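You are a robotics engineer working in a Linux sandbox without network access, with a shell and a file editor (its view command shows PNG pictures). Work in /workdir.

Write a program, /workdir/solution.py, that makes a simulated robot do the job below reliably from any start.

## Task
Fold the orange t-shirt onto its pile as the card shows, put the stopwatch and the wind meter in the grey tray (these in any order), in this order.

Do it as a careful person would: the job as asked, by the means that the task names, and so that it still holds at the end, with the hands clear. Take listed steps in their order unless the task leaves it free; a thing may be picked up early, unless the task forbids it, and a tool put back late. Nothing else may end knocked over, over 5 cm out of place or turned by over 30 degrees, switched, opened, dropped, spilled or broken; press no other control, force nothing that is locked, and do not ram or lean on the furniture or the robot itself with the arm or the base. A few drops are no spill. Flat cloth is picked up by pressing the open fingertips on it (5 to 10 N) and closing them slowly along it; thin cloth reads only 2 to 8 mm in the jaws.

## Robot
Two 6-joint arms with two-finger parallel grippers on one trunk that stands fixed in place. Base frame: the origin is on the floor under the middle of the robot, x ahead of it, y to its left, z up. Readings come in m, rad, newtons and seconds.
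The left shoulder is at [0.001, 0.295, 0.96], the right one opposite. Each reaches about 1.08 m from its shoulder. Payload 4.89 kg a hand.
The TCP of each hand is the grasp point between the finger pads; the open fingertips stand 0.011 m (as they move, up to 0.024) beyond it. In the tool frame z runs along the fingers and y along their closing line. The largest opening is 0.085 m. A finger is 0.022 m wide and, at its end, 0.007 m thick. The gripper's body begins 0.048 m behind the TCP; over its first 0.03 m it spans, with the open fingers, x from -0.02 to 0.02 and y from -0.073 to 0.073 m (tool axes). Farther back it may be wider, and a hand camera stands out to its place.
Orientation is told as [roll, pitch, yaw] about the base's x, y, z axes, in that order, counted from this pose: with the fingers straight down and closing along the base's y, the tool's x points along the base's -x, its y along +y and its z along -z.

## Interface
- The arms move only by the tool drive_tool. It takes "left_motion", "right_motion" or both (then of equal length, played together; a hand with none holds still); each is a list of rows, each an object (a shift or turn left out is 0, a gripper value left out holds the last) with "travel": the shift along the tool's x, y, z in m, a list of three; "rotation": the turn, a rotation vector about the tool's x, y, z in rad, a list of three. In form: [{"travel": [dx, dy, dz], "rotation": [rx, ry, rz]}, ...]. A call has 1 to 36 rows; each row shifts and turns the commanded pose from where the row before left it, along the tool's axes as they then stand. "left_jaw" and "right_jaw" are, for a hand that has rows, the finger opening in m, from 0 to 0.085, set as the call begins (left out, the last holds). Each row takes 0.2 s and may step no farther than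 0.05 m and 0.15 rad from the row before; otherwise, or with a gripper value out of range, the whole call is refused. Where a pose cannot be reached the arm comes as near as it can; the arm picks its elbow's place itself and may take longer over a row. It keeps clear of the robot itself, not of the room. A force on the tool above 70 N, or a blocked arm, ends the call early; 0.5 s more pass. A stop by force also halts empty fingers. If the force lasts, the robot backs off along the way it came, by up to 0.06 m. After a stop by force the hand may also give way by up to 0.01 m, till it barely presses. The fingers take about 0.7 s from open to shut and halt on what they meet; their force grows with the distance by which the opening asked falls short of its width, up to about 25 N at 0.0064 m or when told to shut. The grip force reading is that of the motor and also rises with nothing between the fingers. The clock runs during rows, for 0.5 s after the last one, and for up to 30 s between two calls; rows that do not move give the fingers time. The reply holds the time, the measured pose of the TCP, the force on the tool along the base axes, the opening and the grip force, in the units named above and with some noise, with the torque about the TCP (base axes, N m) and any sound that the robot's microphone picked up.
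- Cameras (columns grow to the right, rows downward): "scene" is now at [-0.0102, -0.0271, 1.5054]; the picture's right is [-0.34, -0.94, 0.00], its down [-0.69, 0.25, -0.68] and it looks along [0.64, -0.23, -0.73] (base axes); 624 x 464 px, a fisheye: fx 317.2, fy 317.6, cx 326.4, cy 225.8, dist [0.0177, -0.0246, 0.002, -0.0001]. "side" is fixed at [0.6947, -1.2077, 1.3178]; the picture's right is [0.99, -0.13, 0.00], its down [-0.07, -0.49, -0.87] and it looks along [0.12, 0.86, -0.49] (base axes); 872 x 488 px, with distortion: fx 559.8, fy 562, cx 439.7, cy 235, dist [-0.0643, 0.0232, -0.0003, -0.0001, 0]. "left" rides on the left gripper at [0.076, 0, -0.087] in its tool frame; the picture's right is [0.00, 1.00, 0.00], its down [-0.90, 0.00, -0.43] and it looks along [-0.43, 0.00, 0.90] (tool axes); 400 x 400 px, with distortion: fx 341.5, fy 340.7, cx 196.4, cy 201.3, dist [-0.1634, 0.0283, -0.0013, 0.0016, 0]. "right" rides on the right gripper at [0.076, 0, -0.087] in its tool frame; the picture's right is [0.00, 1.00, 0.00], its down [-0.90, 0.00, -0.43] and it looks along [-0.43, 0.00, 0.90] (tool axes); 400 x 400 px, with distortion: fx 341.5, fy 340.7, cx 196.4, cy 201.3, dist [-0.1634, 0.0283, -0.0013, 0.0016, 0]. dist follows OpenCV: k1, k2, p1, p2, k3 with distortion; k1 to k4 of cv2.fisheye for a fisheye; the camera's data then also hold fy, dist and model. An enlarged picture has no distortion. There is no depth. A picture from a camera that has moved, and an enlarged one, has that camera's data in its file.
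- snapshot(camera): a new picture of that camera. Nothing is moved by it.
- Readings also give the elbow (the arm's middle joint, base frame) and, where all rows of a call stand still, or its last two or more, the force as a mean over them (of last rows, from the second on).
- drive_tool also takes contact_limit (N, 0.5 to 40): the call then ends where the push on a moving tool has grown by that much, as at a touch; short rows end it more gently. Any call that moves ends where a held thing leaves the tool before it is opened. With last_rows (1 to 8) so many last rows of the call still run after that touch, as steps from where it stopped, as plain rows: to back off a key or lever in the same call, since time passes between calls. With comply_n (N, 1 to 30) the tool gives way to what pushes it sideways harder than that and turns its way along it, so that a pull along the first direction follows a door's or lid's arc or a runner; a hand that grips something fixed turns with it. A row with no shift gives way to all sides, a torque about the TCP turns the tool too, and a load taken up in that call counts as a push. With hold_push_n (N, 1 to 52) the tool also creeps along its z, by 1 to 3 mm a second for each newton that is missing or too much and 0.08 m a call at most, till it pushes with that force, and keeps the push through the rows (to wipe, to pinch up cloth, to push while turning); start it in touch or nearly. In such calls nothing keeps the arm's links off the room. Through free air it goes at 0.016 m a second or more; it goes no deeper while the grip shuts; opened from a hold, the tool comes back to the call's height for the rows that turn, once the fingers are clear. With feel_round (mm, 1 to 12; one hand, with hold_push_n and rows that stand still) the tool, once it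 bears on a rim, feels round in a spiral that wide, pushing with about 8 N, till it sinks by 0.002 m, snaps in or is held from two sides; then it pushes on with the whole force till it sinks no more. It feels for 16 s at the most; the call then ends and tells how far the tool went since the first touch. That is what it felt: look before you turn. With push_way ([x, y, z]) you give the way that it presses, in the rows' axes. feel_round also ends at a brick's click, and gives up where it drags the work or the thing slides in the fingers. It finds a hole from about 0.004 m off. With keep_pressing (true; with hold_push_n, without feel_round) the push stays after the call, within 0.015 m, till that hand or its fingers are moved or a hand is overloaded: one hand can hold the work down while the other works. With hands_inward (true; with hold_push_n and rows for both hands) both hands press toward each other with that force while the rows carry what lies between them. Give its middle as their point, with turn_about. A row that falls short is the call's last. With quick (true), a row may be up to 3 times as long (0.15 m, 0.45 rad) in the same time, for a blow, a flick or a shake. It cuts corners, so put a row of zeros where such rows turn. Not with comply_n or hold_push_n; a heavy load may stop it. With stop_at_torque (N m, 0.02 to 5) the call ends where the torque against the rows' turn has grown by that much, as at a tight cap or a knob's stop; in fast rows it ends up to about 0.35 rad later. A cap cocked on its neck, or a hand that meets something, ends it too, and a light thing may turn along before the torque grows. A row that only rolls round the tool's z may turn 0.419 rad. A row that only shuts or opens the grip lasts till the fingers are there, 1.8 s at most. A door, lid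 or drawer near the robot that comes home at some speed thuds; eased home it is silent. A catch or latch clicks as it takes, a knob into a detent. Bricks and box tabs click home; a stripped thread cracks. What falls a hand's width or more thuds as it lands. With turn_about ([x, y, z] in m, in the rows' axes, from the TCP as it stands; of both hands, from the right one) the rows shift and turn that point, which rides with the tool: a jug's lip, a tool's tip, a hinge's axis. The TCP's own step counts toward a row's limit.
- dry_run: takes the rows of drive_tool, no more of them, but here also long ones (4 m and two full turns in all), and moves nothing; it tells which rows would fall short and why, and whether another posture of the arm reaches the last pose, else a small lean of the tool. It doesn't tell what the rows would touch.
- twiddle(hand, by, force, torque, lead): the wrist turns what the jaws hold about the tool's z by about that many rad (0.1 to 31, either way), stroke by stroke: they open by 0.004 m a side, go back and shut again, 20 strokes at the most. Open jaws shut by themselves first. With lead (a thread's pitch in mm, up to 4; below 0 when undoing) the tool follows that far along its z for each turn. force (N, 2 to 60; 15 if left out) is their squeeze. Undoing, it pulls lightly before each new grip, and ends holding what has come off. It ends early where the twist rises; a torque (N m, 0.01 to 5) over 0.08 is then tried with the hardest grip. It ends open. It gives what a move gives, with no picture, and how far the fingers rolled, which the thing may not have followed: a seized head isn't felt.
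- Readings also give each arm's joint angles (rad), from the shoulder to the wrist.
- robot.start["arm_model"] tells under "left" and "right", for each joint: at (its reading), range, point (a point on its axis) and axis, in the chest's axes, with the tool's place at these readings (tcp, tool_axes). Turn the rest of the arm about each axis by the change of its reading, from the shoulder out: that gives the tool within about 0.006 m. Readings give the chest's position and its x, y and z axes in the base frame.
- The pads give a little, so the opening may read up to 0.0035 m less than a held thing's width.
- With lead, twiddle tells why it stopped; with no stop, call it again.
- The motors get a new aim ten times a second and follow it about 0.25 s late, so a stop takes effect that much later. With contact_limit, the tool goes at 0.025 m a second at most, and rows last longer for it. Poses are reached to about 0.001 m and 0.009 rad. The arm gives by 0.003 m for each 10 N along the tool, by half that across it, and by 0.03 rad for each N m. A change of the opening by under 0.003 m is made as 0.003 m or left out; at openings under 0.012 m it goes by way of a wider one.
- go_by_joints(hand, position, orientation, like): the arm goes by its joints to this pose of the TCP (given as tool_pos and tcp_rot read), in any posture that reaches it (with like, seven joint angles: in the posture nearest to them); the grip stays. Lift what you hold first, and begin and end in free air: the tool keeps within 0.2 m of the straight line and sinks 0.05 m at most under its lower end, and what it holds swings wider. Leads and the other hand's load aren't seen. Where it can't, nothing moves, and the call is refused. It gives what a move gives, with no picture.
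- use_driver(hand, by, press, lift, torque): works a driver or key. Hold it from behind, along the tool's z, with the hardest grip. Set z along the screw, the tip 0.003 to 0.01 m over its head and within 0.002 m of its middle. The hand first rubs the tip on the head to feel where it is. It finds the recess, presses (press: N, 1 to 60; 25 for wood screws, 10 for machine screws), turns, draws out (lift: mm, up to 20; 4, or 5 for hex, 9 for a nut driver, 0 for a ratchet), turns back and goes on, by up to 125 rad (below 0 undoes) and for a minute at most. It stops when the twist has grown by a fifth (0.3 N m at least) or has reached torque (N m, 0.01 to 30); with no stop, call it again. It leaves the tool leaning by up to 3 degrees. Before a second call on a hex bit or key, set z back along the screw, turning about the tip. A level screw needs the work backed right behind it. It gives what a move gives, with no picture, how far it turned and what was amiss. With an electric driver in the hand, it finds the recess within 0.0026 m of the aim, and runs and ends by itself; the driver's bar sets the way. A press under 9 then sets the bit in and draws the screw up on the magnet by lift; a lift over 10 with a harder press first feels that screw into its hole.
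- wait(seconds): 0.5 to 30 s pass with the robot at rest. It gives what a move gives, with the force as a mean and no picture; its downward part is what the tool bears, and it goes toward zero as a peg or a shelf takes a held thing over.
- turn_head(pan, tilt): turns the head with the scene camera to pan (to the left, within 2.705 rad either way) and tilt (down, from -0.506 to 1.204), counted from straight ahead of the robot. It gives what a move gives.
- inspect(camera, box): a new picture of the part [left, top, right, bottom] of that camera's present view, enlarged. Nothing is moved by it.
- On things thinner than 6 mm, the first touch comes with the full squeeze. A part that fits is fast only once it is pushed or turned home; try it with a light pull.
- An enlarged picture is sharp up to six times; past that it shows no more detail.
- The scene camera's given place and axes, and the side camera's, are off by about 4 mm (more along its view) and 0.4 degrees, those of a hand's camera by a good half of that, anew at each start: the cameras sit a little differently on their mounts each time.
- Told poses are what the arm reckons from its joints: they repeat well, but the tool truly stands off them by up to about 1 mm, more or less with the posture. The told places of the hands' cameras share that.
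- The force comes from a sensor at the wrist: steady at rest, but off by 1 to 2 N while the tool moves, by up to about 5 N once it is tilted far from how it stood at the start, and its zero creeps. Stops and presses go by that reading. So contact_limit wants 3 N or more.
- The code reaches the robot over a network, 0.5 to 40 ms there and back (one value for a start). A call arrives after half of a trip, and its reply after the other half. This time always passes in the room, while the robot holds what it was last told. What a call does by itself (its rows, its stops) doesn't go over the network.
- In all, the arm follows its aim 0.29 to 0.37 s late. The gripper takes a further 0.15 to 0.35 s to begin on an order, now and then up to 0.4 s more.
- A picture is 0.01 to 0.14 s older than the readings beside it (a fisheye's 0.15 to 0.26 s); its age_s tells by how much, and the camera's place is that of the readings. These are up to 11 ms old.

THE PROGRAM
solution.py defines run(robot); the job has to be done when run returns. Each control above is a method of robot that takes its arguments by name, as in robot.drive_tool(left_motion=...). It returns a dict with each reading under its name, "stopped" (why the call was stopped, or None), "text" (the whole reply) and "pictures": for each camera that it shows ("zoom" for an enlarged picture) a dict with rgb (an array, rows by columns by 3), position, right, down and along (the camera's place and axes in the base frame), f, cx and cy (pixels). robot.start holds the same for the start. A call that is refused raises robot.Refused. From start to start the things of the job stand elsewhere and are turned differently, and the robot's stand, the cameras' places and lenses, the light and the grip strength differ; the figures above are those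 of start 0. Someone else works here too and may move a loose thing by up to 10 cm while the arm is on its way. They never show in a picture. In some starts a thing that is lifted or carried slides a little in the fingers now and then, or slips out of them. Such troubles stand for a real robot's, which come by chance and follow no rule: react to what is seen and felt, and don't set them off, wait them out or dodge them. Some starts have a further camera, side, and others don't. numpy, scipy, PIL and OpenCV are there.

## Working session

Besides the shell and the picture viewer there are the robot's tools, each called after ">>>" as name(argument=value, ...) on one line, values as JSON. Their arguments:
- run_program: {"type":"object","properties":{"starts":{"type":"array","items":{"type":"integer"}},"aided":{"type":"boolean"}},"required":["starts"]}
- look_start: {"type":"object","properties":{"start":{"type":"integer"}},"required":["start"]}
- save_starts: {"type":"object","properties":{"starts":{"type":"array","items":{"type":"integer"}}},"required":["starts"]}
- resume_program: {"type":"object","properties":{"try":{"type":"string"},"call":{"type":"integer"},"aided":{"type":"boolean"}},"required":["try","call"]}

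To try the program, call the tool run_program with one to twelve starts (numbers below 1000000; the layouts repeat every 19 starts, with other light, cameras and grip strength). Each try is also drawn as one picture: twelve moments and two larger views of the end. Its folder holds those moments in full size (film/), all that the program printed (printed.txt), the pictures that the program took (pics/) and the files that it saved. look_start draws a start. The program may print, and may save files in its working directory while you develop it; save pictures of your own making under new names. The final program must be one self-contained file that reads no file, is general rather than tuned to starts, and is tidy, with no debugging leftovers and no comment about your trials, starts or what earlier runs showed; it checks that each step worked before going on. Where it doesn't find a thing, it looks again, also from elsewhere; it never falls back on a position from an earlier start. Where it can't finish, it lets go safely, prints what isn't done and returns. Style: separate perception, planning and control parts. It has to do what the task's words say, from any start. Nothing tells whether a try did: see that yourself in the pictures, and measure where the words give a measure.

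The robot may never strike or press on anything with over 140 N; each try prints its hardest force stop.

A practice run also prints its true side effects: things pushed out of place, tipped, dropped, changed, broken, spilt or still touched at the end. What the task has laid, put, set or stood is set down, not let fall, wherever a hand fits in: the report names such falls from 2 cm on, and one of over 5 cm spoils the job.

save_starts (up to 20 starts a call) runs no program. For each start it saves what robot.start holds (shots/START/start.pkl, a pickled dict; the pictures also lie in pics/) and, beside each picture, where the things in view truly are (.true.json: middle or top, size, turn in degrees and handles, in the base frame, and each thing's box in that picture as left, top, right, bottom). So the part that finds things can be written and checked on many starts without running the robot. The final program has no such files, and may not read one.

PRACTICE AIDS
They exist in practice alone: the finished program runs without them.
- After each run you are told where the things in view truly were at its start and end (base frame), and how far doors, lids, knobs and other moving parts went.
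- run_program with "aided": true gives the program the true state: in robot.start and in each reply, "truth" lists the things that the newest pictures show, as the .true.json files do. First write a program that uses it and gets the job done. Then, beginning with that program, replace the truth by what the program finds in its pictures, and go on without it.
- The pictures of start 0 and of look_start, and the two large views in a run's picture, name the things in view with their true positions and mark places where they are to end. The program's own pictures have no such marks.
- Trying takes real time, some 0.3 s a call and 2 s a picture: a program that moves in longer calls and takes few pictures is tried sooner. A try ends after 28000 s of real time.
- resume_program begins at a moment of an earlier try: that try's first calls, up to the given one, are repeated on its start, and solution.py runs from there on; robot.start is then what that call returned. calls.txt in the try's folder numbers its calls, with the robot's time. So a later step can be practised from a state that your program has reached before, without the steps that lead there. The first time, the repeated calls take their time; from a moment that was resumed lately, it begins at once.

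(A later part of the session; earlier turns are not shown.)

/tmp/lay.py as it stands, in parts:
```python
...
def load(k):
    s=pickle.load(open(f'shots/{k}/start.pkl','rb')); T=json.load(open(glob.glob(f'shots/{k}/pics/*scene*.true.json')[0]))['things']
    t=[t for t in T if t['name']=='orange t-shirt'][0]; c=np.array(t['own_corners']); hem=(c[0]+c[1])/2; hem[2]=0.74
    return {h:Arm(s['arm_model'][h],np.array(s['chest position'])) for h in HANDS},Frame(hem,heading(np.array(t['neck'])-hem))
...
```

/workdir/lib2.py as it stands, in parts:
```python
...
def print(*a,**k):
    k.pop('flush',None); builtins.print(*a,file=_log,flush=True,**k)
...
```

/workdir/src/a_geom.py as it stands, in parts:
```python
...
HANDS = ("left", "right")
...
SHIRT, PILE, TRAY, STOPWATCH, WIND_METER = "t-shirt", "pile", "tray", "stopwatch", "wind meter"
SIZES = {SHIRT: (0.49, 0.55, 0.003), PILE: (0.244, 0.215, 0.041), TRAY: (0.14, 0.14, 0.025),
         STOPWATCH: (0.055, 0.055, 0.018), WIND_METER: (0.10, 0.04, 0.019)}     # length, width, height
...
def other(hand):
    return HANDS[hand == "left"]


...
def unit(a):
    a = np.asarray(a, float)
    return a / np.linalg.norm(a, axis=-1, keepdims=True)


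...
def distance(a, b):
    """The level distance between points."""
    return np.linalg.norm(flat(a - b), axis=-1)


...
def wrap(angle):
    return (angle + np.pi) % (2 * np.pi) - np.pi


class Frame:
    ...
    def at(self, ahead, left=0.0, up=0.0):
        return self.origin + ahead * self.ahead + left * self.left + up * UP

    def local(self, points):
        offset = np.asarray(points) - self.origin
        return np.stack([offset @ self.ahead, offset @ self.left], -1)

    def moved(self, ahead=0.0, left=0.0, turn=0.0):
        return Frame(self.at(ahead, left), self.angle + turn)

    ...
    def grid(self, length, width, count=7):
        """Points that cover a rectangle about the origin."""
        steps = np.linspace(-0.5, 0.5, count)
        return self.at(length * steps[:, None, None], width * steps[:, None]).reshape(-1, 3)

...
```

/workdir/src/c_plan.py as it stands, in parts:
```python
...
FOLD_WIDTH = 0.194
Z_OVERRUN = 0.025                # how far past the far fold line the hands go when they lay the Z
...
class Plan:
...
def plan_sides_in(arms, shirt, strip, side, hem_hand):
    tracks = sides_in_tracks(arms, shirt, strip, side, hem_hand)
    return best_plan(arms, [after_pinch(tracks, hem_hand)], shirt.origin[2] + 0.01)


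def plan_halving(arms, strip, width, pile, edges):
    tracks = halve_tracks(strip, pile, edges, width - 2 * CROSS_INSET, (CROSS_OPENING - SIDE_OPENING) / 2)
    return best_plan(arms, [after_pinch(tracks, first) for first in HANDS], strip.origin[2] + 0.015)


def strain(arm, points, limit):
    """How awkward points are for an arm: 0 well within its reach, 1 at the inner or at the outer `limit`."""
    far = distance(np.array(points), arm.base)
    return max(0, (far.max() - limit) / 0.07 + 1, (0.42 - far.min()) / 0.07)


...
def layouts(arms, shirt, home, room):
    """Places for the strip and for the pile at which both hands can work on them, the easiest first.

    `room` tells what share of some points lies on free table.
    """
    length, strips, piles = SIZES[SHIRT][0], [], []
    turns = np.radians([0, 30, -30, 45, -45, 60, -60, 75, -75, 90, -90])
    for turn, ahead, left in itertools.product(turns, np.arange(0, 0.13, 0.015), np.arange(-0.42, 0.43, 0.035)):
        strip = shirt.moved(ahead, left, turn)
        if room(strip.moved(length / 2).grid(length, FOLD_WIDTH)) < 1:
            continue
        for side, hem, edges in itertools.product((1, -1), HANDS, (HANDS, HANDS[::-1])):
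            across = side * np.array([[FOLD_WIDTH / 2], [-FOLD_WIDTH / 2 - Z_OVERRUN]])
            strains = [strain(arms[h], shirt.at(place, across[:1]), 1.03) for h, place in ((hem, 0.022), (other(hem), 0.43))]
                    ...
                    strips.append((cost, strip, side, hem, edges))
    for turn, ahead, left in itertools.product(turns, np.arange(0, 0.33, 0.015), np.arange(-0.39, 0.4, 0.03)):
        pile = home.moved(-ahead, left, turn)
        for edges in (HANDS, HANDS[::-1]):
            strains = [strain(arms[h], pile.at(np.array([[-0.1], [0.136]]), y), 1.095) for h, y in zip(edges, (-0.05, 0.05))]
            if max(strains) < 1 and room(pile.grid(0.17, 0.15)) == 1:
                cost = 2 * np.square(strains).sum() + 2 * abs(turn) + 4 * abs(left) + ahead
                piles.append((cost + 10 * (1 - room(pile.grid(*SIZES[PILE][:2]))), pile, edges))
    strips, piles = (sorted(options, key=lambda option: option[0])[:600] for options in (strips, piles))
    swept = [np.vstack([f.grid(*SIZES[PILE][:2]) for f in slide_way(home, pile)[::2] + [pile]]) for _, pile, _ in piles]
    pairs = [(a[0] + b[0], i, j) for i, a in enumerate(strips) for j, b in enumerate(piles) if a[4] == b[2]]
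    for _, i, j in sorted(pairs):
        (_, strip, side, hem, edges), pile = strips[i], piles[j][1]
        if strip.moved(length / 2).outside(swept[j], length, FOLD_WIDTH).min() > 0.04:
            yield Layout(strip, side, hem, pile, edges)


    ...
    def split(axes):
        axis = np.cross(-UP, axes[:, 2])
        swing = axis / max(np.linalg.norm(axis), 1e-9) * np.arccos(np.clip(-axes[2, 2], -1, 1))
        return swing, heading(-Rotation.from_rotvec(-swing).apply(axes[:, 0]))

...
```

```bash
cd /workdir && cat src/d_ctrl.py src/z_dev.py; cat /tmp/lay.py; cat exp/e12.py
```

```text
# --------------------------------------------------------------------------
# Control
# --------------------------------------------------------------------------

STILL_ROW = {"travel": [0, 0, 0], "rotation": [0, 0, 0]}


def subdivide(start, keys, step, turn):
    """Equally long lists of poses, one for each hand, with small steps between them."""
    poses, now = {h: [] for h in keys}, dict(start)
    for targets in zip(*keys.values()):
        goal = dict(zip(keys, targets))
        spin = {h: Rotation.from_matrix(now[h][1].T @ goal[h][1]).as_rotvec() for h in keys}
        size = max(max(np.linalg.norm(goal[h][0] - now[h][0]) / step, np.linalg.norm(spin[h]) / turn) for h in keys)
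        count = max(1, int(np.ceil(size)))
        for h in keys:
            for share in np.arange(1, count + 1) / count:
                poses[h].append((now[h][0] + share * (goal[h][0] - now[h][0]),
                                 now[h][1] @ Rotation.from_rotvec(share * spin[h]).as_matrix()))
        now = goal
    return poses


class Hands:
    """Moves the two arms and keeps their latest readings."""

    def __init__(self, robot):
        self.robot = robot
        self.readings = robot.start
        chest = np.array(robot.start["chest position"])
        self.arms = {h: Arm(robot.start["arm_model"][h], chest) for h in HANDS}
        self.table = None

    def pose(self, hand):
        axes = Rotation.from_euler("xyz", self.readings[hand + "_tcp_rot"]).as_matrix() @ TOOL_DOWN
        return np.array(self.readings[hand + "_tool_pos"], float), axes

    def state(self, hand):
        return self.arms[hand].solve(*self.pose(hand))

    def opening(self, hand):
        return self.readings[hand + "_opening"]

    def tip(self, hand):
        p, axes = self.pose(hand)
        return p + tip_length(self.opening(hand)) * axes[:, 2]

    def drive(self, rows, jaws=None, **options):
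        """One call of drive_tool; tells whether it ran to its end."""
        options.update({h + "_motion": rows[h] for h in rows})
        options.update({h + "_jaw": float(opening) for h, opening in (jaws or {}).items()})
        self.readings = self.robot.drive_tool(**options)
        return not self.readings.get("stopped")

    def follow(self, keys, step=0.04, turn=0.13, jaws=None, rest=0, **options):
        """Pass through the poses `keys` of each hand; tells whether nothing stopped the way."""
        poses = subdivide({h: self.pose(h) for h in keys}, keys, step, turn)
        poses = {h: way + way[-1:] * rest for h, way in poses.items()}
        for begin in range(0, len(next(iter(poses.values()))), 36):
            rows = {}
            for h, way in poses.items():
                p, axes = way[begin - 1] if begin else self.pose(h)
                rows[h] = []
                for q, next_axes in way[begin:begin + 36]:
                    rows[h].append({"travel": (axes.T @ (q - p)).tolist(),
                                    "rotation": Rotation.from_matrix(axes.T @ next_axes).as_rotvec().tolist()})
                    p, axes = q, next_axes
            if not self.drive(rows, None if begin else jaws, **options):
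                return False
        return True

    def set_jaws(self, jaws, rows=1, **options):
        return self.drive({h: [STILL_ROW] * rows for h in jaws}, jaws, **options)

    def rest_pose(self, hand):
        arm = self.arms[hand]
        outward = direction(0.5 * np.sign(arm.base[1]))
        return arm.base + 0.42 * outward + 0.15 * UP, grip_frame(outward)

    def travel(self, goals, jaws=None, holding=()):
        """Bring hands to `goals` well above the table; an idle hand makes way if it must."""
        now = {h: self.pose(h) for h in HANDS}
        rests = {h: self.rest_pose(h) for h in HANDS if h not in holding}
        ways = (free_ways(self.arms, now, goals, rests, self.table + 0.13)
                or free_ways(self.arms, now, goals, rests, self.table + 0.06))
        if ways is None:
            raise Trouble("the arms are in each other's way")
        if not self.follow(ways, 0.049, 0.145, jaws):
            raise Trouble("an arm was stopped on its way: " + self.readings["stopped"])

    def look(self, hand, centre, height, along=None):
        """A picture from the hand's camera, taken from straight above `centre` if it can be."""
        self.travel({hand: view_pose(self.arms[hand], self.state(hand), centre, height, along)}, {hand: WIDE_OPEN})
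        return self.robot.snapshot(camera=hand)["pictures"][hand]

    def pinch(self, poses, opening, holding=(), layers=0.003, force=6):
        """Press the open fingertips on the cloth at the (tip, axes) given and close them along it."""
        def at(height):
            return {h: tip_pose(tip + (height + tip_sag(axes, opening)) * UP, axes, opening)
                    for h, (tip, axes) in poses.items()}

        self.travel(at(layers + 0.015), {h: opening for h in poses}, holding)
        self.follow({h: [pose] for h, pose in at(layers).items()})
        if force > 6:
            self.set_jaws({h: opening for h in poses}, 4, hold_push_n=force)
        self.set_jaws({h: 0.0 for h in poses}, 2, hold_push_n=force)
        return {h: self.opening(h) for h in poses}

    def pinch_both(self, plan, opening, layers=0.003, force=6):
        """The two pinches that begin a plan: at once, or the first hand leaning aside for the second."""
        first, second = plan.first, other(plan.first)
        keys = {h: (plan.tips[h][0], plan.axes[h][int(h == second)]) for h in HANDS}
        aside = plan.axes[first][1]
        if gap(*(self.arms[h].solve(*tip_pose(*keys[h])) for h in HANDS)) > ARM_GAP - 0.004:
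            return self.pinch(keys, opening, layers=layers, force=force)
        found = self.pinch({first: keys[first]}, opening, layers=layers, force=force)
        self.follow({first: [tip_pose(plan.tips[first][1] + (layers + 0.005 + tip_sag(aside, 0)) * UP, aside)]})
        return {**found, **self.pinch({second: keys[second]}, opening, [first], layers, force)}


import builtins, time, re
_log=open('log.txt','w'); _t0=time.time(); _n=[0]
def log(*a): builtins.print(*a,file=_log,flush=True)
def _wrap():
    d=Hands.drive
    def drive(s,rows,jaws=None,**o):
        r=d(s,rows,jaws,**o); l=s.readings; import sys; f=sys._getframe(1); names=[]
        while f and len(names)<3:
            if f.f_code.co_name not in('follow','drive'): names.append(f.f_code.co_name)
            f=f.f_back
        log('<'.join(names[:2]),'t=%.1f r=%.0f'%(l['time_s'],time.time()-_t0),*['|%s %s F%s op %.4f g %.0f'%(h[0],np.round(l[h+'_tool_pos'],3).tolist(),l[h+'_force'],l[h+'_opening'],l[h+'_grasp_force']) for h in rows],[(k,str(v)[:130]) for k,v in l.items() if 'short' in k or 'sound' in k or (k=='stopped' and v)] or '')
        return r
    Hands.drive=drive
    global best_plan,cloth_outline
    bp=best_plan
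    def best_plan(*a):
        t=time.process_time(); p=bp(*a); log('PLAN cost %.2f slack %.3f'%(p.cost,p.slack),p.flips,p.first,'cpu %.1f'%(time.process_time()-t)); return p
    co=cloth_outline
    def cloth_outline(pic,c,half):
        o=co(pic,c,half); v=TopView(pic,c,half); px=np.round((c[:2]+half-o[:,:2])/v.cell)[:,::-1].astype(np.int32); _n[0]+=1
        cv2.imwrite('m_%d.png'%_n[0],cv2.polylines(v.rgb[...,::-1].copy(),[px],True,(255,0,0),1)); return o
_wrap()
def zoom(robot,P,w=0.6):
    p=robot.start['pictures'].get('side')
    if p is None: return
    u,v=project(p,np.array(P)); r=p['f']*w/((P-p['position'])@p['along'])/2; H,W=p['rgb'].shape[:2]
    if 20<u<W-20 and 20<v<H-20: robot.inspect(camera='side',box=[int(max(0,u-r)),int(max(0,v-r*0.6)),int(min(W,u+r)),int(min(H,v+r*0.6))])
import os; os.environ['OMP_NUM_THREADS']=os.environ['OPENBLAS_NUM_THREADS']='1'
import pickle,sys,numpy as np,json,glob,time
exec(open('src/a_geom.py').read()+open('src/c_plan.py').read())
def load(k):
    s=pickle.load(open(f'shots/{k}/start.pkl','rb')); T=json.load(open(glob.glob(f'shots/{k}/pics/*scene*.true.json')[0]))['things']
    t=[t for t in T if t['name']=='orange t-shirt'][0]; c=np.array(t['own_corners']); hem=(c[0]+c[1])/2; hem[2]=0.74
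    return {h:Arm(s['arm_model'][h],np.array(s['chest position'])) for h in HANDS},Frame(hem,heading(np.array(t['neck'])-hem))
if __name__=='__main__':
  for k in sys.argv[1:]:
    arms,S=load(k); U=S.moved(-0.609); home=U.moved(0.97,0.408,0.017)
    def room(p): u,v=U.local(p).T; return np.mean((u>0.595)&(u<1.13)&(v>-0.58)&((v<0.55)|(u<0.87)))
    f=lambda F:[*U.local(F.origin).round(3).tolist(),round(np.degrees(wrap(F.angle-U.angle)))]
    t=time.time(); L=choose_layout(arms,S,home,room); a=plan_sides_in(arms,S,*L[:3]); b=plan_halving(arms,L.strip.moved(0.245),0.194,L.pile,L.edges)
    print(k,f(L.strip),L.side,L.hem_hand,f(L.pile),L.edges,'cost %.2f %.2f t %.0f'%(a.cost,b.cost,time.time()-t)); P=L.pile
    for g in [home.moved(-0.05)]*3+[home]*2:
        gain,wall,off,way=pushes(P,g)[0]
        if gain>0.003: Q=plan_push(arms,'left',wall,off,way); P=way[-1]; print('   push %.3f'%gain,round(wall,1),round(off,3),f(P),'cost %.2f slack %.3f pitch %.2f'%(Q.cost,Q.slack,min(dot(Q.axes['left'][2+i][:,2],w.moved(turn=wall).ahead) for i,w in enumerate(way))))
# side, opening, force, inset, inward, r
V={0:(-1,0.05,6,0.025,0,0),1:(-1,0.065,6,0.025,0,0),2:(-1,0.05,10,0.025,0,0),3:(-1,0.065,10,0.04,0,0),9:(-1,0.08,10,0.055,0,0),5:(1,0.05,10,0.04,0,0),
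   4:(1,0.065,6,0.055,0,0),17:(1,0.065,10,0.025,0.25,0),6:(1,0.036,10,0.015,0,0),11:(1,0.08,6,0.04,0,0.15),13:(1,0.05,10,0.025,0.25,0.2),8:(1,0.065,10,0.04,0.25,0.25)}
def which(robot):
    key=np.array(robot.start['left_tool_pos']+robot.start['right_tool_pos'])
    return int(np.argmin(np.abs(np.array(KEYS)-key).sum(1)))
def shift_thing(b,h,t,to,yaw_to):
    c=np.array(t['centre']); yaw=np.radians(t['yaw']+90); head=heading(c-b.arms[h].base)
    if t['name']=='stopwatch': yaw=head
    yaw=head+(yaw-head+np.pi/2)%np.pi-np.pi/2
    g=(np.array([c[0],c[1],0.758]),grip_frame(direction(yaw))); y2=grip_frame(direction(yaw+(yaw_to-yaw+np.pi/2)%np.pi-np.pi/2))
    if np.linalg.norm(flat(c-b.arms[h].base))>0.9: g=(g[0],Rotation.from_rotvec(-0.3*left_of(direction(head))).as_matrix()@g[1])
    b.travel({h:(g[0]+0.006*UP,g[1])},{h:0.08}); b.set_jaws({h:0.0},3); p=np.array([to[0],to[1],0.765])
    try: b.travel({h:(p,y2)}); b.set_jaws({h:0.08},2); b.follow({h:[(p+0.08*UP,y2)]})
    except Trouble as e: log('SLIP ',e); p,R=b.pose(h); b.follow({h:[(p+0.08*UP,R)]})
def widths(F,o,L):
    x,y=F.local(o).T; r=[]
    for e in np.linspace(0.03,L-0.04,5):
        m=abs(x-e)<0.008
        if m.any(): r.append((round(float(y[m].min()),3),round(float(y[m].max()),3)))
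    return r
def piles(robot,S,tag):
    A=robot.snapshot(camera='side').get('truth',[])+robot.snapshot(camera='scene').get('truth',[]); T=[t for t in A if t['name'].startswith('folded')]
    T={t['centre'][2]>0.76:t for t in T}; log('PILE ',tag,[(S.moved(-0.609).local(t['centre']).round(3).tolist(),round(t['yaw']+90-np.degrees(S.angle))) for _,t in sorted(T.items())[::-1]])
    if True in T:
        t=T[True]; P=Frame([*t['centre'][:2],0.74],np.radians(t['yaw']+90))
        for t in [t for t in A if t['name']=='orange t-shirt' and tag in('laid','home')][:1]: log('TRUE  top %.3f'%(t['top_z']-0.781),[[*(1000*P.local(c)).round().astype(int).tolist(),round(1000*(c[2]-0.781))] for c in t['own_corners']+[t['neck']]])
    if True in T: t=T[True]; return Frame([*t['centre'][:2],0.74],np.radians(t['yaw']+90))
def measure(b,h,P,tag):
    c=P.at(0,0,0.058); b.pic=b.look(h,c,0.42); o=cloth_outline(b.pic,c,0.2); o[:,2]=0.74; zoom(b.robot,c,0.4)
    K,L,W=fit_box(o,P.angle); log(tag,'L %.3f W %.3f'%(L,W),P.local(K.at(L/2)).round(3),'turn %.1f'%np.degrees(wrap(K.angle-P.angle)),[round(y-x,3) for x,y in widths(K,o,L)])
def slide(b,keys,z,press):
    fr=[Frame(A.origin+s*(B.origin-A.origin),A.angle+s*wrap(B.angle-A.angle)) for A,B in zip(keys,keys[1:]) for s in(0,1/3,2/3)]+keys[-1:]
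    h='left'; P=best_plan(b.arms,[({h:slide_track(fr,(0,0),a,z)},h) for a in (0,np.pi/2)],0.75,len(fr)); op=0.08
    ps=[tip_pose(p+tip_sag(R,op)*UP,R,op) for p,R in zip(P.tips[h],P.axes[h])]
    b.travel({h:(ps[0][0]+0.02*UP,ps[0][1])},{h:op}); b.follow({h:[ps[0]]},0.01); b.set_jaws({h:op},5,hold_push_n=press)
    i=1
    for _ in range(6):
        dz=b.pose(h)[0][2]-ps[0][0][2]; log('PRESS dz %.4f'%dz)
        if b.follow({h:[(p+dz*UP,R) for p,R in ps[i:]]},0.02,0.09,hold_push_n=press): break
        p=b.pose(h)[0]; i=min(1+int(np.argmin([np.linalg.norm(flat(q-p)) for q,_ in ps])),len(ps)-1)
    p,R=b.pose(h); b.follow({h:[(p+0.06*UP,R)]},jaws={h:0.085})
def push(b,frames,half,aside):
    h='left'; P=best_plan(b.arms,[({h:push_track(frames,half,aside)},h)],0.748,0); ps=[tip_pose(p,R,0.085) for p,R in zip(P.tips[h],P.axes[h])]
    b.travel({h:ps[0]},{h:0.085}); b.follow({h:ps[1:]},0.015,0.07)
def move_tray(b,wall,to,line):
    h='left'; R=grip_frame(line); b.travel({h:tip_pose(wall+0.012*UP,R,0.03)},{h:0.03}); b.set_jaws({h:0.0},3)
    b.follow({h:[tip_pose(p+0.018*UP,R,0.03) for p in (wall,to)]+[tip_pose(to+0.012*UP,R,0.03)]},0.03); b.set_jaws({h:0.03},2); b.follow({h:[tip_pose(to+0.08*UP,R,0.03)]})
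def main(robot):
    b=Hands(robot); b.table=0.74; k=which(robot); side,op,force,inset,inward,rad=V[k]; log(k,V[k]); arms=b.arms
    th={t['name']:t for t in robot.start['truth']}; t=th['orange t-shirt']; c=np.array(t['own_corners']); hem=(c[0]+c[1])/2; hem[2]=0.74
    S=Frame(hem,heading(np.array(t['neck'])-hem)); diag=abs(S.angle)>0.3; U=S.moved(-0.609)
    phi,cu,cv,hh=(89,0.087,-0.39,'right') if diag else (0,0.0,0.07,'left')
    G=S.moved(cu,cv,np.radians(phi)); th_=other(hh)
    ns=sorted(('stopwatch','wind meter'),key=lambda n:np.array(th[n]['centre'])@S.ahead)
    for n,o in zip(ns,ns[::-1]):
        u,v=S.local(th[n]['centre'])
        if diag and u<0.27 and v>-0.44:
            to=max([S.at(0.05,0.87),S.at(0.15,0.87)],key=lambda p:np.linalg.norm(flat(p-th[o]['centre'])))
            shift_thing(b,'left',th[n],to,S.angle+np.pi/2); th[n]['centre']=to
    t=th['open day tray']; a=S.angle+(np.radians(t['yaw'])-S.angle+np.pi/4)%(np.pi/2)-np.pi/4; Y=Frame([*t['centre'][:2],0.74],a)
    move_tray(b,Y.at(0,0.0675),Y.at(0,0.0675)+S.at(0.085,0.68)-Y.origin,Y.ahead)
    P=best_plan(arms,[after_pinch(sides_in_tracks(arms,S,G,side,hh,0.025,0.005,0.012),hh)],0.75)
    b.pinch_both(P,0.036); b.follow(P.poses(2,8),0.04,rest=2); c=G.at(0.25,0,0.005)
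    b.follow(P.poses(8,12),0.03); b.follow(P.poses(12,16),0.025)
    b.set_jaws({h:0.018 for h in HANDS}); b.follow(P.poses(16))
    o=cloth_outline(b.look(th_,c,0.5,G.ahead),c,0.33); o[:,2]=0.74
    F,L,W=fit_box(o,G.angle); log('STRIP L %.3f W %.3f'%(L,W),G.local(F.origin).round(3),'turn %.1f'%np.degrees(F.angle-G.angle),widths(G,o,L))
    home=U.moved(0.97,0.408,0.017)
    way=[home,U.moved(0.85,0.408,0.1),U.moved(0.74,0.33,1.5),U.moved(0.69,0.245,np.radians(95))] if diag else [home,U.moved(0.775,0.408,0.017)]
    slide(b,way,0.041,10); near=piles(robot,S,'near') or way[-1]
    hands=HANDS if diag else HANDS[::-1]; goal=Frame(near.at(-0.122,0,0.041),near.angle); depth=(op-0.036)/2
    P=best_plan(arms,[after_pinch(halve_tracks(F.moved(0.23),goal,W-2*inset,hands,0.255,depth,inward),f) for f in ('right','left')],0.755)
    log('TILT ',np.degrees(P.tilts[:,:,[1,4,8,13]]).round().tolist())
    b.pinch_both(P,op,0.006,force)
    b.follow(P.poses(2,3),0.025); log('HELD ',[b.opening(h) for h in HANDS]); zoom(robot,(b.tip('left')+b.tip('right'))/2,0.3)
    b.follow(P.poses(3,8),0.035,rest=3); zoom(robot,near.at(0.1,0,0.17),0.55); log('HELD ',[b.opening(h) for h in HANDS])
    b.follow(P.poses(8,14),0.025)
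    b.set_jaws({h:0.024 for h in HANDS}); b.follow(P.poses(14),0.025)
    near=piles(robot,S,'laid') or near; measure(b,'left',near,'LAID ')
    def straight(P,angle,far,half): F=Frame(P.origin,angle); push(b,[F.moved(d) for d in np.linspace(0,far,4)],half,[0]*4); return F.moved(far).origin
    if diag:
        P=Frame(straight(near,near.angle+np.pi,0.24,0.122),near.angle); P=piles(robot,S,'backed') or P
        turn=wrap(home.angle-P.angle); c=P.moved(0,-rad); fr=[Frame(c.origin,c.angle+a).moved(0,rad) for a in np.linspace(0,turn,9)]
        push(b,fr,0.122,[0.052]*9); log('WANT ',U.local(fr[-1].origin).round(3),round(np.degrees(fr[-1].angle-U.angle))); P=piles(robot,S,'turned') or fr[-1]
        P=Frame(straight(P,home.angle+np.pi/2,-home.local(P.origin)[1],0.107),home.angle); near=piles(robot,S,'side') or P
    straight(near,home.angle,-home.local(near.origin)[0],0.114)
    measure(b,'left',piles(robot,S,'home') or home,'HOME ')
def run(robot):
    try: main(robot)
    except Exception:
        import traceback; log(traceback.format_exc())
```

```bash
cd /workdir && nproc && cat > /tmp/dbg.py <<'E'
exec(open('/tmp/lay.py').read().split("if __name__")[0])
for k in ('8','13'):
    arms,S=load(k); U=S.moved(-0.609); home=U.moved(0.97,0.408,0.017)
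    def room(p): u,v=U.local(p).T; return np.mean((u>0.595)&(u<1.13)&(v>-0.58)&((v<0.55)|(u<0.87)))
    f=lambda F:[*U.local(F.origin).round(3).tolist(),round(np.degrees(wrap(F.angle-U.angle)))]
    print(k,[U.local(a.base).round(3) for a in arms.values()])
    for side,hem in itertools.product((1,-1),HANDS):
        across = side * np.array([[FOLD_WIDTH / 2], [-FOLD_WIDTH / 2 - Z_OVERRUN]])
        print(side,hem,[(round(float(distance(S.at(place, across[:1]),arms[h].base)[0]),3),round(strain(arms[h], S.at(place, across[:1]), 1.03),2)) for h, place in ((hem, 0.022), (other(hem), 0.43))])
    L=list(itertools.islice(layouts(arms,S,home,room),20)); print(len(L))
    for l in L[:10]: print(f(l.strip),l.side,l.hem_hand,f(l.pile),l.edges)
    for st in (U.moved(0.696,-0.39,np.radians(89)),U.moved(0.675,-0.37,np.radians(60))):
        side,hem,edges=1,'right',HANDS
        across = side * np.array([[FOLD_WIDTH / 2], [-FOLD_WIDTH / 2 - Z_OVERRUN]])
        print(room(st.moved(0.245).grid(0.49,FOLD_WIDTH)),[distance(st.at(place,across),arms[h].base).round(3) for h, place in ((hem, 0.022), (other(hem), 0.44))],[distance(st.at(0.23,y),arms[h].base).round(3) for h,y in zip(edges,(-.05,.05))])
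    for pile in (U.moved(0.695,0.255,np.radians(88)),U.moved(0.69,0.16,np.radians(65))):
        print(room(pile.grid(0.17,0.15)),[distance(pile.at(np.array([[-0.1], [0.136]]), y),arms[h].base).round(3) for h, y in zip(HANDS, (-0.05, 0.05))],[distance(pile.at(np.array([[-0.1], [0.136]]), y),arms[h].base).round(3) for h, y in zip(HANDS[::-1], (-0.05, 0.05))])
E
python3 /tmp/dbg.py
```

```text
2
8 [array([0.339, 0.385]), array([-0.255, -0.209])]
1 left [(0.41, np.float64(0.14)), (1.33, np.float64(5.28))]
1 right [(0.937, 0), (0.757, 0)]
-1 left [(0.563, 0), (1.299, np.float64(4.84))]
-1 right [(0.893, 0), (0.85, 0)]
20
[0.699, -0.07, -90] 1 right [0.735, 0.134, -59] ('right', 'left')
[0.699, -0.07, -75] 1 right [0.735, 0.134, -59] ('right', 'left')
[0.699, -0.07, -90] 1 right [0.734, 0.194, -74] ('right', 'left')
[0.699, -0.035, -90] 1 right [0.734, 0.194, -74] ('right', 'left')
[0.699, -0.035, -75] 1 right [0.734, 0.194, -74] ('right', 'left')
[0.699, -0.07, -75] 1 right [0.734, 0.194, -74] ('right', 'left')
[0.699, -0.07, -90] 1 right [0.734, 0.164, -59] ('right', 'left')
[0.699, -0.0, -90] 1 right [0.734, 0.194, -74] ('right', 'left')
[0.699, -0.07, -75] 1 right [0.734, 0.164, -59] ('right', 'left')
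[0.699, -0.0, -75] 1 right [0.734, 0.194, -74] ('right', 'left')
1.0 [array([0.869, 1.085]), array([0.427, 0.592])] [np.float64(0.683), np.float64(0.906)]
0.9795918367346939 [array([0.862, 1.066]), array([0.573, 0.792])] [np.float64(0.763), np.float64(1.004)]
1.0 [array([0.464, 0.411]), array([0.968, 1.087])] [array([1.06 , 1.169]), array([0.379, 0.311])]
0.9795918367346939 [array([0.489, 0.47 ]), array([0.908, 1.086])] [array([0.982, 1.149]), array([0.395, 0.372])]
13 [array([0.339, 0.434]), array([-0.255, -0.16 ])]
1 left [(0.446, 0), (1.319, np.float64(5.13))]
1 right [(0.923, 0), (0.777, 0)]
-1 left [(0.606, 0), (1.296, np.float64(4.8))]
-1 right [(0.888, 0), (0.879, 0)]
20
[0.699, -0.035, -90] 1 right [0.734, 0.194, -59] ('right', 'left')
[0.699, -0.0, -90] 1 right [0.733, 0.254, -74] ('right', 'left')
[0.699, -0.035, -90] 1 right [0.733, 0.254, -74] ('right', 'left')
[0.699, -0.0, -75] 1 right [0.733, 0.254, -74] ('right', 'left')
[0.699, -0.0, -90] 1 right [0.733, 0.224, -74] ('right', 'left')
[0.699, -0.035, -90] 1 right [0.733, 0.224, -74] ('right', 'left')
[0.699, -0.0, -75] 1 right [0.733, 0.224, -74] ('right', 'left')
[0.699, -0.0, -90] 1 right [0.733, 0.224, -59] ('right', 'left')
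[0.699, -0.035, -90] 1 right [0.733, 0.224, -59] ('right', 'left')
[0.699, -0.0, -75] 1 right [0.733, 0.224, -59] ('right', 'left')
1.0 [array([0.879, 1.094]), array([0.467, 0.621])] [np.float64(0.723), np.float64(0.905)]
0.9795918367346939 [array([0.869, 1.077]), array([0.603, 0.82 ])] [np.float64(0.801), np.float64(1.002)]
1.0 [array([0.491, 0.413]), array([0.951, 1.06 ])] [array([1.045, 1.145]), array([0.411, 0.314])]
0.9795918367346939 [array([0.524, 0.485]), array([0.893, 1.064])] [array([0.971, 1.13 ]), array([0.433, 0.386])]
```

```bash
cd /workdir && python3 - <<'E'
s=open('src/c_plan.py').read()
old=s[s.index("    length, strips, piles = SIZES[SHIRT][0], [], []"):s.index("    strips, piles = (sorted(options")]
new='''    def uncrossed(hands, way):
        """Whether the second hand can stand along `way` from the first without the arms crossing."""
        return way @ unit(arms[hands[1]].base - arms[hands[0]].base) > -0.15

    length, strips, piles = SIZES[SHIRT][0], [], []
    turns = np.radians([0, 30, -30, 45, -45, 60, -60, 75, -75, 90, -90])
    starts = {(side, hem): [strain(arms[h], [shirt.at(place, side * FOLD_WIDTH / 2)], 1.03)
                            for h, place in ((hem, 0.022), (other(hem), 0.43))] for side in (1, -1) for hem in HANDS}
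    for turn, ahead, left in itertools.product(turns, np.arange(0, 0.13, 0.015), np.arange(-0.42, 0.43, 0.035)):
        strip = shirt.moved(ahead, left, turn)
        if room(strip.moved(length / 2).grid(length, FOLD_WIDTH)) < 0.97:
            continue
        for (side, hem), edges in itertools.product(starts, (HANDS, HANDS[::-1])):
            if max(starts[side, hem]) < 1 and uncrossed((hem, other(hem)), strip.ahead) and uncrossed(edges, strip.left):
                across = side * np.array([[FOLD_WIDTH / 2], [-FOLD_WIDTH / 2 - Z_OVERRUN]])
                strains = [strain(arms[h], strip.at(place, across), 1.09) for h, place in ((hem, 0.022), (other(hem), 0.44))]
                strains += [strain(arms[h], [strip.at(0.23, y)], 1.01) for h, y in zip(edges, (-0.05, 0.05))]
                if max(strains) < 1:
                    cost = np.square(starts[side, hem] + strains).sum() + abs(turn) + 2 * abs(left) + 5 * ahead
                    strips.append((cost, strip, side, hem, edges))
    for turn, ahead, left in itertools.product(turns, np.arange(0, 0.33, 0.015), np.arange(-0.39, 0.4, 0.03)):
        pile = home.moved(-ahead, left, turn)
        for edges in (HANDS, HANDS[::-1]):
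            strains = [strain(arms[h], pile.at(np.array([[-0.1], [0.136]]), y), 1.095) for h, y in zip(edges, (-0.05, 0.05))]
            if max(strains) < 1 and uncrossed(edges, pile.left) and room(pile.grid(0.17, 0.15)) == 1:
                cost = 2 * np.square(strains).sum() + 2 * abs(turn) + 4 * abs(left) + ahead
                piles.append((cost + 10 * (1 - room(pile.grid(*SIZES[PILE][:2]))), pile, edges))
'''
open('src/c_plan.py','w').write(s.replace(old,new))
E
cat > /tmp/dbg.py <<'E'
exec(open('/tmp/lay.py').read().split("if __name__")[0])
for k in ('8','13'):
    arms,S=load(k); U=S.moved(-0.609); home=U.moved(0.97,0.408,0.017)
    def room(p): u,v=U.local(p).T; return np.mean((u>0.595)&(u<1.13)&(v>-0.58)&((v<0.55)|(u<0.87)))
    f=lambda F:[*U.local(F.origin).round(3).tolist(),round(np.degrees(wrap(F.angle-U.angle)))]
    t=time.time();L=list(itertools.islice(layouts(arms,S,home,room),200)); print(len(L),time.time()-t)
    for l in L[:5]+L[5:60:10]:
        a=plan_sides_in(arms,S,*l[:3]); b=plan_halving(arms,l.strip.moved(0.245),0.194,l.pile,l.edges)
        print(f(l.strip),l.side,l.hem_hand,f(l.pile),l.edges,'%.2f %.3f | %.2f %.3f'%(a.cost,a.slack,b.cost,b.slack))
E
python3 /tmp/dbg.py
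```

```text
186 1.303008794784546
[0.654, -0.42, 60] -1 right [0.718, 0.224, 91] ('left', 'right') 0.83 -0.000 | 0.94 -0.000
[0.654, -0.42, 60] -1 right [0.703, 0.223, 91] ('left', 'right') 0.83 -0.000 | 0.78 -0.000
[0.654, -0.42, 60] 1 right [0.718, 0.224, 91] ('left', 'right') 0.38 -0.000 | 0.94 -0.000
[0.654, -0.42, 60] 1 right [0.703, 0.223, 91] ('left', 'right') 0.38 -0.000 | 0.78 -0.000
[0.669, -0.42, 60] -1 right [0.718, 0.224, 91] ('left', 'right') 1.01 -0.000 | 0.87 -0.000
[0.654, -0.385, 60] -1 right [0.703, 0.253, 91] ('left', 'right') 0.71 -0.000 | 1.26 -0.001
[0.669, -0.42, 60] 1 right [0.718, 0.224, 91] ('left', 'right') 0.46 -0.000 | 0.87 -0.000
[0.669, -0.42, 60] 1 right [0.689, 0.163, 76] ('left', 'right') 0.46 -0.000 | 0.65 -0.000
[0.669, -0.42, 60] -1 right [0.674, 0.193, 91] ('left', 'right') 1.01 -0.000 | 0.51 -0.000
[0.669, -0.35, 60] -1 right [0.673, 0.253, 91] ('left', 'right') 0.84 -0.000 | 0.78 -0.000
[0.669, -0.385, 60] 1 right [0.673, 0.223, 91] ('left', 'right') 0.40 -0.000 | 1.07 -0.002
200 1.5071372985839844
[0.654, -0.42, 60] -1 right [0.718, 0.224, 91] ('left', 'right') 0.96 -0.000 | 0.68 -0.000
[0.654, -0.385, 60] -1 right [0.718, 0.254, 91] ('left', 'right') 0.84 -0.000 | 0.73 -0.000
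[0.654, -0.42, 60] -1 right [0.718, 0.254, 91] ('left', 'right') 0.96 -0.000 | 0.78 -0.000
[0.654, -0.42, 60] -1 right [0.703, 0.223, 91] ('left', 'right') 0.96 -0.000 | 0.64 -0.000
[0.654, -0.42, 60] 1 right [0.718, 0.224, 91] ('left', 'right') 0.46 -0.000 | 0.68 -0.000
[0.654, -0.42, 60] -1 right [0.733, 0.224, 91] ('left', 'right') 0.96 -0.000 | 0.66 -0.000
[0.654, -0.42, 60] 1 right [0.703, 0.223, 91] ('left', 'right') 0.46 -0.000 | 0.64 -0.000
[0.669, -0.385, 60] -1 right [0.703, 0.253, 91] ('left', 'right') 1.03 -0.000 | 0.62 -0.000
[0.669, -0.42, 75] -1 right [0.733, 0.254, 91] ('left', 'right') 1.29 -0.001 | 0.86 -0.000
[0.654, -0.42, 60] -1 right [0.688, 0.223, 91] ('left', 'right') 0.96 -0.000 | 0.46 -0.000
[0.654, -0.42, 60] -1 right [0.688, 0.253, 91] ('left', 'right') 0.96 -0.000 | 0.70 -0.000
```

```bash
cd /workdir && cat exp/e14.py; cat tp.py; cat exp/e13.py | head -80; cat mock3.py; cat rep.sh; cat sheet.py
```

```text
import pickle
def main(robot):
    b=Hands(robot); b.table=0.74; out=[]
    def keep(tag,r,cam):
        p=dict(r['pictures'][cam]); p['truth']=r.get('truth'); p['poses']={h:b.pose(h) for h in HANDS}; p['tag']=tag; out.append(p)
    def wide(h):
        o=direction(1.2*np.sign(b.arms[h].base[1])); return b.arms[h].base+0.42*o+0.2*UP,grip_frame(o)
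    b.follow({h:[(np.array([*b.pose(h)[0][:2],1.14]),b.pose(h)[1])] for h in HANDS})
    b.travel({h:wide(h) for h in HANDS})
    for pan in (-0.8,0,0.8):
        robot.turn_head(pan=pan,tilt=0.8); keep('scene',robot.snapshot(camera='scene'),'scene')
    th={t['name']:t for t in sorted([t for T in [robot.start['truth']]+[p['truth'] for p in out] for t in T if 'centre' in t],key=lambda t:t['centre'][2])}
    t=th['orange t-shirt']; c=np.array(t['own_corners']); hem=(c[0]+c[1])/2; hem[2]=0.74; S=Frame(hem,heading(np.array(t['neck'])-hem))
    th['folded orange t-shirt']={'centre':S.at(0.361,0.408,0.03)}; th.setdefault('open day tray',{'centre':S.at(0.11,0.33,0.01)})
    for n,hs in (('orange t-shirt',[0.6]),('folded orange t-shirt',[0.4]),('open day tray',[0.45,0.3]),('stopwatch',[0.3]),('wind meter',[0.3])):
        c=np.array(th[n]['centre']); h=min(HANDS,key=lambda h:np.linalg.norm(c-b.arms[h].base))
        for z in hs:
            b.travel({h:view_pose(b.arms[h],b.state(h),c,z,None)},{h:0.085}); keep(n,robot.snapshot(camera=h),h)
    t=th['orange t-shirt']; c=np.array(t['own_corners']); hem=(c[0]+c[1])/2; hem[2]=0.74
    S=Frame(hem,heading(np.array(t['neck'])-hem)); h='left'; c=S.at(0.1,0.8)
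    b.travel({h:view_pose(b.arms[h],b.state(h),c,0.55,None)},{h:0.085}); keep('park',robot.snapshot(camera=h),h)
    R=grip_frame(unit(flat(c-b.arms[h].base))); b.travel({h:tip_pose(c+0.04*UP,R,0.085)}); b.follow({h:[tip_pose(c-0.03*UP,R,0.085)]},0.004,contact_limit=4); log('TOUCH ',b.tip(h)[2].round(4),b.readings[h+'_force'])
    b.set_jaws({h:0.085},3,hold_push_n=3); log('TOUCH ',b.tip(h)[2].round(4),b.readings[h+'_force']); b.follow({h:[tip_pose(c+0.1*UP,R,0.085)]})
    pickle.dump({'pics':out,'model':robot.start['arm_model'],'chest':robot.start['chest position']},open('data.pkl','wb'))
def run(robot):
    try: main(robot)
    except Exception:
        import traceback; log(traceback.format_exc())
import pickle,glob,sys,time
exec(open('src/a_geom.py').read()+open('src/b_see.py').read())
N={'orange t-shirt':SHIRT,'folded orange t-shirt':PILE,'open day tray':TRAY,'stopwatch':STOPWATCH,'wind meter':WIND_METER}
def truth(d):
    T={t['name']:t for t in sorted([t for p in d['pics'] for t in p['truth'] if 'centre' in t],key=lambda t:t['centre'][2])}; o={}
    for n,m in N.items():
        t=T[n]
        if m==SHIRT: c=np.array(t['own_corners']); hem=(c[0]+c[1])/2; o[m]=Frame(hem,heading(np.array(t['neck'])-hem))
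        else: o[m]=Frame(t['centre'],np.radians(t['yaw']+90))
    return o
def err(m,T,f):
    if f is None: return 'None'
    f=f.facing(T.angle,{TRAY:np.pi/2,WIND_METER:np.pi}.get(m,2*np.pi)); return '%4.0f%4.0f%4.0f°'%(*1000*T.local(f.origin),np.degrees(wrap(f.angle-T.angle)))
maps=[]
for f in sorted(glob.glob('runs/02[01]*/data.pkl')):
    d=pickle.load(open(f,'rb')); arms={h:Arm(d['model'][h],np.array(d['chest'])) for h in HANDS}; T=truth(d)
    for p in d['pics']: p['arms']=np.vstack([arms[h].spheres(*p['poses'][h]) for h in HANDS])
    t0=time.time(); M=TopView(T[SHIRT].at(0.2,0,0.008),0.8,0.005,d['pics'][:3]+d['pics'][4:6]*int(abs(T[SHIRT].angle)>0.3))
    t1=time.time(); print(f[5:16],'coarse',' | '.join(err(m,T[m],find(m,M)) for m in T),'t %.1f %.1f'%(t1-t0,time.time()-t1))
    im=(M.rgb*220).clip(0,255).astype('u1'); maps.append(np.hstack([im])[:,:,::-1]); o=[]
    for p in d['pics'][3:-1]:
        m=N[p['tag']]; c=T[m].origin.copy(); c[2]=0.74+SIZES[m][2]
        if m==SHIRT: c=T[m].at(0.25)
        v=TopView(c+[0.004,-0.003,0],*{SHIRT:(0.4,0.002),PILE:(0.22,0.0015),TRAY:(0.15,0.001)}.get(m,(0.15,0.001)),[p]); o.append(err(m,T[m],find(m,v)))
    v=TopView(T[SHIRT].at(0.35,0.79,0.023),0.15,0.001,d['pics'][-1:]); print('plate',find(TRAY,v),end=' '); M.sharpness[distance(M.points,T[TRAY].origin)<0.1]=0; print('second',find(TRAY,M) is None)
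    print('            fine  ',' | '.join(o))
cv2.imwrite('/tmp/s.png',np.vstack([np.hstack(maps[i:i+3]) for i in (0,3)]))
MODEL={0: {'left': {'at': [0.43965, 0.53983, 0.0, 1.26624, 1.80607, 1.5708, 0.44139], 'range': [[-2.96706, 2.96706], [-1.65806, 1.95477], [0.0, 0.0], [0.03491, 2.86234], [-1.15192, 4.76475], [-2.96706, 2.96706], [-3.05433, 3.05433]], 'point': [[0.06, 0.42, 0.0], [0.0013, 0.2951, 0.0], [0.0013, 0.2951, 0.0], [0.2547, 0.3207, 0.3646], [0.5996, 0.1584, 0.2732], [0.5456, 0.0435, 0.2732], [0.6361, 0.0009, 0.1732]], 'axis': [[0.0, 0.0, -1.0], [0.4256, 0.9049, 0.0], [0.0, 0.0, 0.0], [0.4256, 0.9049, 0.0], [-0.4256, -0.9049, 0.0], [0.9049, -0.4256, 0.0], [0.0, 0.0001, 1.0]], 'slides': [False, False, False, False, False, False, False], 'tcp': [0.6361, 0.0009, 0.0312], 'tool_axes': [[-1.0, -0.0017, 0.0], [-0.0017, 1.0, -0.0001], [0.0, -0.0001, -1.0]]}, 'right': {'at': [-0.51208, -0.31398, 0.0, 2.03278, 1.71863, 1.57062, -0.5126], 'range': [[-2.96706, 2.96706], [-1.65806, 1.95477], [0.0, 0.0], [0.03491, 2.86234], [-1.15192, 4.76475], [-2.96706, 2.96706], [-3.05433, 3.05433]], 'point': [[0.06, -0.42, 0.0], [0.1276, -0.2997, 0.0], [0.1276, -0.2997, 0.0], [-0.051, -0.3496, 0.4042], [0.287, -0.5396, 0.3465], [0.3492, -0.4288, 0.3465], [0.4364, -0.4778, 0.2465]], 'axis': [[0.0, 0.0, 1.0], [0.49, 0.8717, 0.0], [0.0, 0.0, 0.0], [0.49, 0.8717, 0.0], [-0.49, -0.8717, 0.0], [-0.8717, 0.49, 0.0], [0.0, 0.0001, -1.0]], 'slides': [False, False, False, False, False, False, False], 'tcp': [0.4364, -0.4778, 0.1044], 'tool_axes': [[-1.0, -0.0006, 0.0], [-0.0006, 1.0, 0.0001], [0.0, 0.0001, -1.0]]}}, 8: {'left': {'at': [-0.52709, -0.12462, 0.0, 2.05949, 1.93609, 1.57027, -0.52569], 'range': [[-2.96706, 2.96706], [-1.65806, 1.95477], [0.0, 0.0], [0.03491, 2.86234], [-1.15192, 4.76475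], [-2.96706, 2.96706], [-3.05433, 3.05433]], 'point': [[0.06, 0.42, 0.0], [0.1294, 0.3007, 0.0], [0.1294, 0.3007, 0.0], [0.0178, 0.3874, 0.4217], [0.3344, 0.5716, 0.2822], [0.3983, 0.4619, 0.2822], [0.4849, 0.5122, 0.1823]], 'axis': [[0.0, 0.0, -1.0], [-0.503, 0.8643, 0.0], [0.0, 0.0, 0.0], [-0.503, 0.8643, 0.0], [0.503, -0.8643, 0.0], [0.8643, 0.503, 0.0014], [-0.0015, -0.0002, 1.0]], 'slides': [False, False, False, False, False, False, False], 'tcp': [0.4851, 0.5122, 0.0403], 'tool_axes': [[-1.0, -0.0015, -0.0015], [-0.0015, 1.0, 0.0002], [0.0015, 0.0002, -1.0]]}, 'right': {'at': [-0.3831, -0.29095, 0.0, 2.07048, 1.77971, 1.5708, -0.3831], 'range': [[-2.96706, 2.96706], [-1.65806, 1.95477], [0.0, 0.0], [0.03491, 2.86234], [-1.15192, 4.76475], [-2.96706, 2.96706], [-3.05433, 3.05433]], 'point': [[0.06, -0.42, 0.0], [0.1116, -0.292, 0.0], [0.1116, -0.292, 0.0], [-0.0504, -0.3679, 0.4071], [0.3052, -0.5113, 0.3259], [0.3527, -0.3935, 0.3259], [0.4455, -0.4309, 0.2259]], 'axis': [[0.0, 0.0, 1.0], [0.3738, 0.9275, 0.0], [0.0, 0.0, 0.0], [0.3738, 0.9275, 0.0], [-0.3738, -0.9275, 0.0], [-0.9275, 0.3738, 0.0], [0.0, -0.0001, -1.0]], 'slides': [False, False, False, False, False, False, False], 'tcp': [0.4455, -0.4309, 0.0838], 'tool_axes': [[-1.0, 0.0, 0.0], [0.0, 1.0, -0.0001], [0.0, -0.0001, -1.0]]}}}
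def truth(robot,U,tag):
    A=robot.snapshot(camera='side').get('truth',[])+robot.snapshot(camera='scene').get('truth',[]); T=[t for t in A if t['name'].startswith('folded')]
    T={t['centre'][2]>0.76:t for t in T}; log('PILE ',tag,[(U.local(t['centre']).round(3).tolist(),round(t['yaw']+90-np.degrees(U.angle))) for _,t in sorted(T.items())[::-1]])
    t=T[True]; return Frame([*t['centre'][:2],0.74],np.radians(t['yaw']+90))
def push(b,U,P,goal,wall,pitch):
    fr,off,miss=best_push(P,goal,wall); log('WANT ',U.local(fr[-1].origin).round(3),round(np.degrees(fr[-1].angle-U.angle)),'off %.3f miss %.3f'%(off,miss))
    h='left'; Q=best_plan(b.arms,[({h:push_track(fr,wall,0.107 if wall else 0.122,off,pitch)},h)],0.748,0); ps=[tip_pose(p,R,0.085) for p,R in zip(Q.tips[h],Q.axes[h])]
    b.travel({h:ps[0]},{h:0.085}); b.follow({h:ps[1:-2]},0.02,0.07,contact_limit=20); zoom(b.robot,b.tip(h),0.3); b.follow({h:ps[-2:]})
    return truth(b.robot,U,'pushed')
def main(robot):
    log('arm_model' in robot.start); k=8; robot.start.setdefault('arm_model',MODEL[k])
    b=Hands(robot); b.table=0.74
    import math
    U=Frame(UO,UA); P=truth(robot,U,'start'); home=U.moved(0.97,0.408,0.017)
    P=push(b,U,P,P.moved(*pushed(0,0.07,0.15,0.2)),0,0.25)
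    P=push(b,U,P,P.moved(*pushed(-np.pi/2,0.07,0.15,0.11)),-np.pi/2,0.25)
    for g in (home.moved(-0.07),home.moved(-0.025),home): P=push(b,U,P,g,0,0.25)
def run(robot):
    try: main(robot)
    except Exception:
        import traceback; log(traceback.format_exc())
UO,UA=[0.09237197025739263, -0.09162802974260742, 0.74],0.7853981633974484
"""plan check with ideal cloth; also checks each driven row against the arm model"""
import sys,os; sys.path.insert(0,'/workdir'); from mock import *
os.makedirs('/tmp/m',exist_ok=True); os.chdir('/tmp/m')
g={}; exec(compile(open('/workdir/solution.py').read(),'solution.py','exec'),g)
Frame=g['Frame']; S={}
class M(Mock):
    def snapshot(s,camera): return {'pictures':{camera:None}}
    def drive_tool(s,**a):
        arms={h:g['Arm'](s.start['arm_model'][h],np.array(s.start['chest position'])) for h in('left','right')}
        n=max(len(a.get(h+'_motion',[])) for h in arms); st={}
        for h in arms:
            p=np.array(s.st[h+'_tool_pos']);R=Rot.from_euler('xyz',s.st[h+'_tcp_rot']).as_matrix()@R0; L=[(p,R)]
            for r in a.get(h+'_motion',[{'travel':[0,0,0],'rotation':[0,0,0]}]*n):
                p=p+R@r['travel'];R=R@Rot.from_rotvec(r['rotation']).as_matrix(); L.append((p,R))
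            st[h]=arms[h].solve(*map(np.array,zip(*L)))
            w=(min(st[h]['reach'].min(),st[h]['room'].min()+0.02),g['lowest'](st[h]).min(),abs(np.unwrap(st[h]['roll'])).max())
            if w[0]<0.004 or w[1]<0.742 or w[2]>3.02: g['log']('WARN',h,np.round(w,3))
        gp=g['gap'](*st.values()).min()
        if gp<0.025: g['log']('WARN gap %.3f'%gp)
        return Mock.drive_tool(s,**a)
if __name__=='__main__':
    g['cloth_outline']=lambda *a:np.zeros((3,3)); g['zoom']=lambda *a:None
    def fit_box(o,a):
        f=sys._getframe(1).f_locals; return (f['P'],0.25,0.195) if 'tag' in f else (f['G'],0.49,0.19)
    g.update(fit_box=fit_box,print_points=lambda *a:np.zeros((3,3)),match_print=lambda m,p,G:(G.moved(0.01,0.01,0.1),1))
    for k in sys.argv[1:]: g['log']('=====',k); g['run'](M(int(k)))
r=$1; shift
for k in "$@"; do echo == $k $(grep -E "^set_jaws<pinch" runs/${r}_start$k/log.txt | grep -oE "\|[lr] |op [0-9.]+" | tr -d '|\n' | sed 's/op /=/g;s/ //g;s/\([lr]\)=/ \1=/g'); grep -E "^([A-Z]{4,} |Trouble|[A-Za-z]*Error|[0-9]+ )" runs/${r}_start$k/log.txt | grep -v ^PLAN | cut -c1-220;  grep -E "stopped'|short" runs/${r}_start$k/log.txt | sed 's/F\[[^]]*\]//g' | cut -c1-230; done
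import sys,glob,cv2,numpy as np,os
def sheet(files,out,nc=3,w=640,h=None):
    ims=[]
    for f in files:
        im=cv2.imread(f); s=w/im.shape[1]
        hh=h or int(w*0.6)
        s=min(s,hh/im.shape[0]); im=cv2.resize(im,None,fx=s,fy=s,interpolation=cv2.INTER_AREA)
        c=np.zeros((hh,w,3),np.uint8); c[:im.shape[0],:im.shape[1]]=im[:hh,:w]
        cv2.putText(c,os.path.basename(f)[:-4],(5,18),0,0.6,(0,255,0),2); ims.append(c)
    while len(ims)%nc: ims.append(ims[0]*0)
    cv2.imwrite(out,np.vstack([np.hstack(ims[i:i+nc]) for i in range(0,len(ims),nc)]))
if __name__=='__main__':
    # sheet.py RUN [pattern] [nc] [w]
    d=sorted(glob.glob('runs/*'))[-1] if len(sys.argv)<2 or sys.argv[1]=='-' else glob.glob('runs/%s*'%sys.argv[1])[0]
    pats=(sys.argv[2] if len(sys.argv)>2 else '*').split(',')
    fs=sorted(set(f for p in pats for f in glob.glob(d+'/pics/'+p+'.png') if not os.path.basename(f).startswith('000')))
    sheet(fs,'pics/sheet.png',int(sys.argv[3]) if len(sys.argv)>3 else 3,int(sys.argv[4]) if len(sys.argv)>4 else 600); print(d,len(fs))
```

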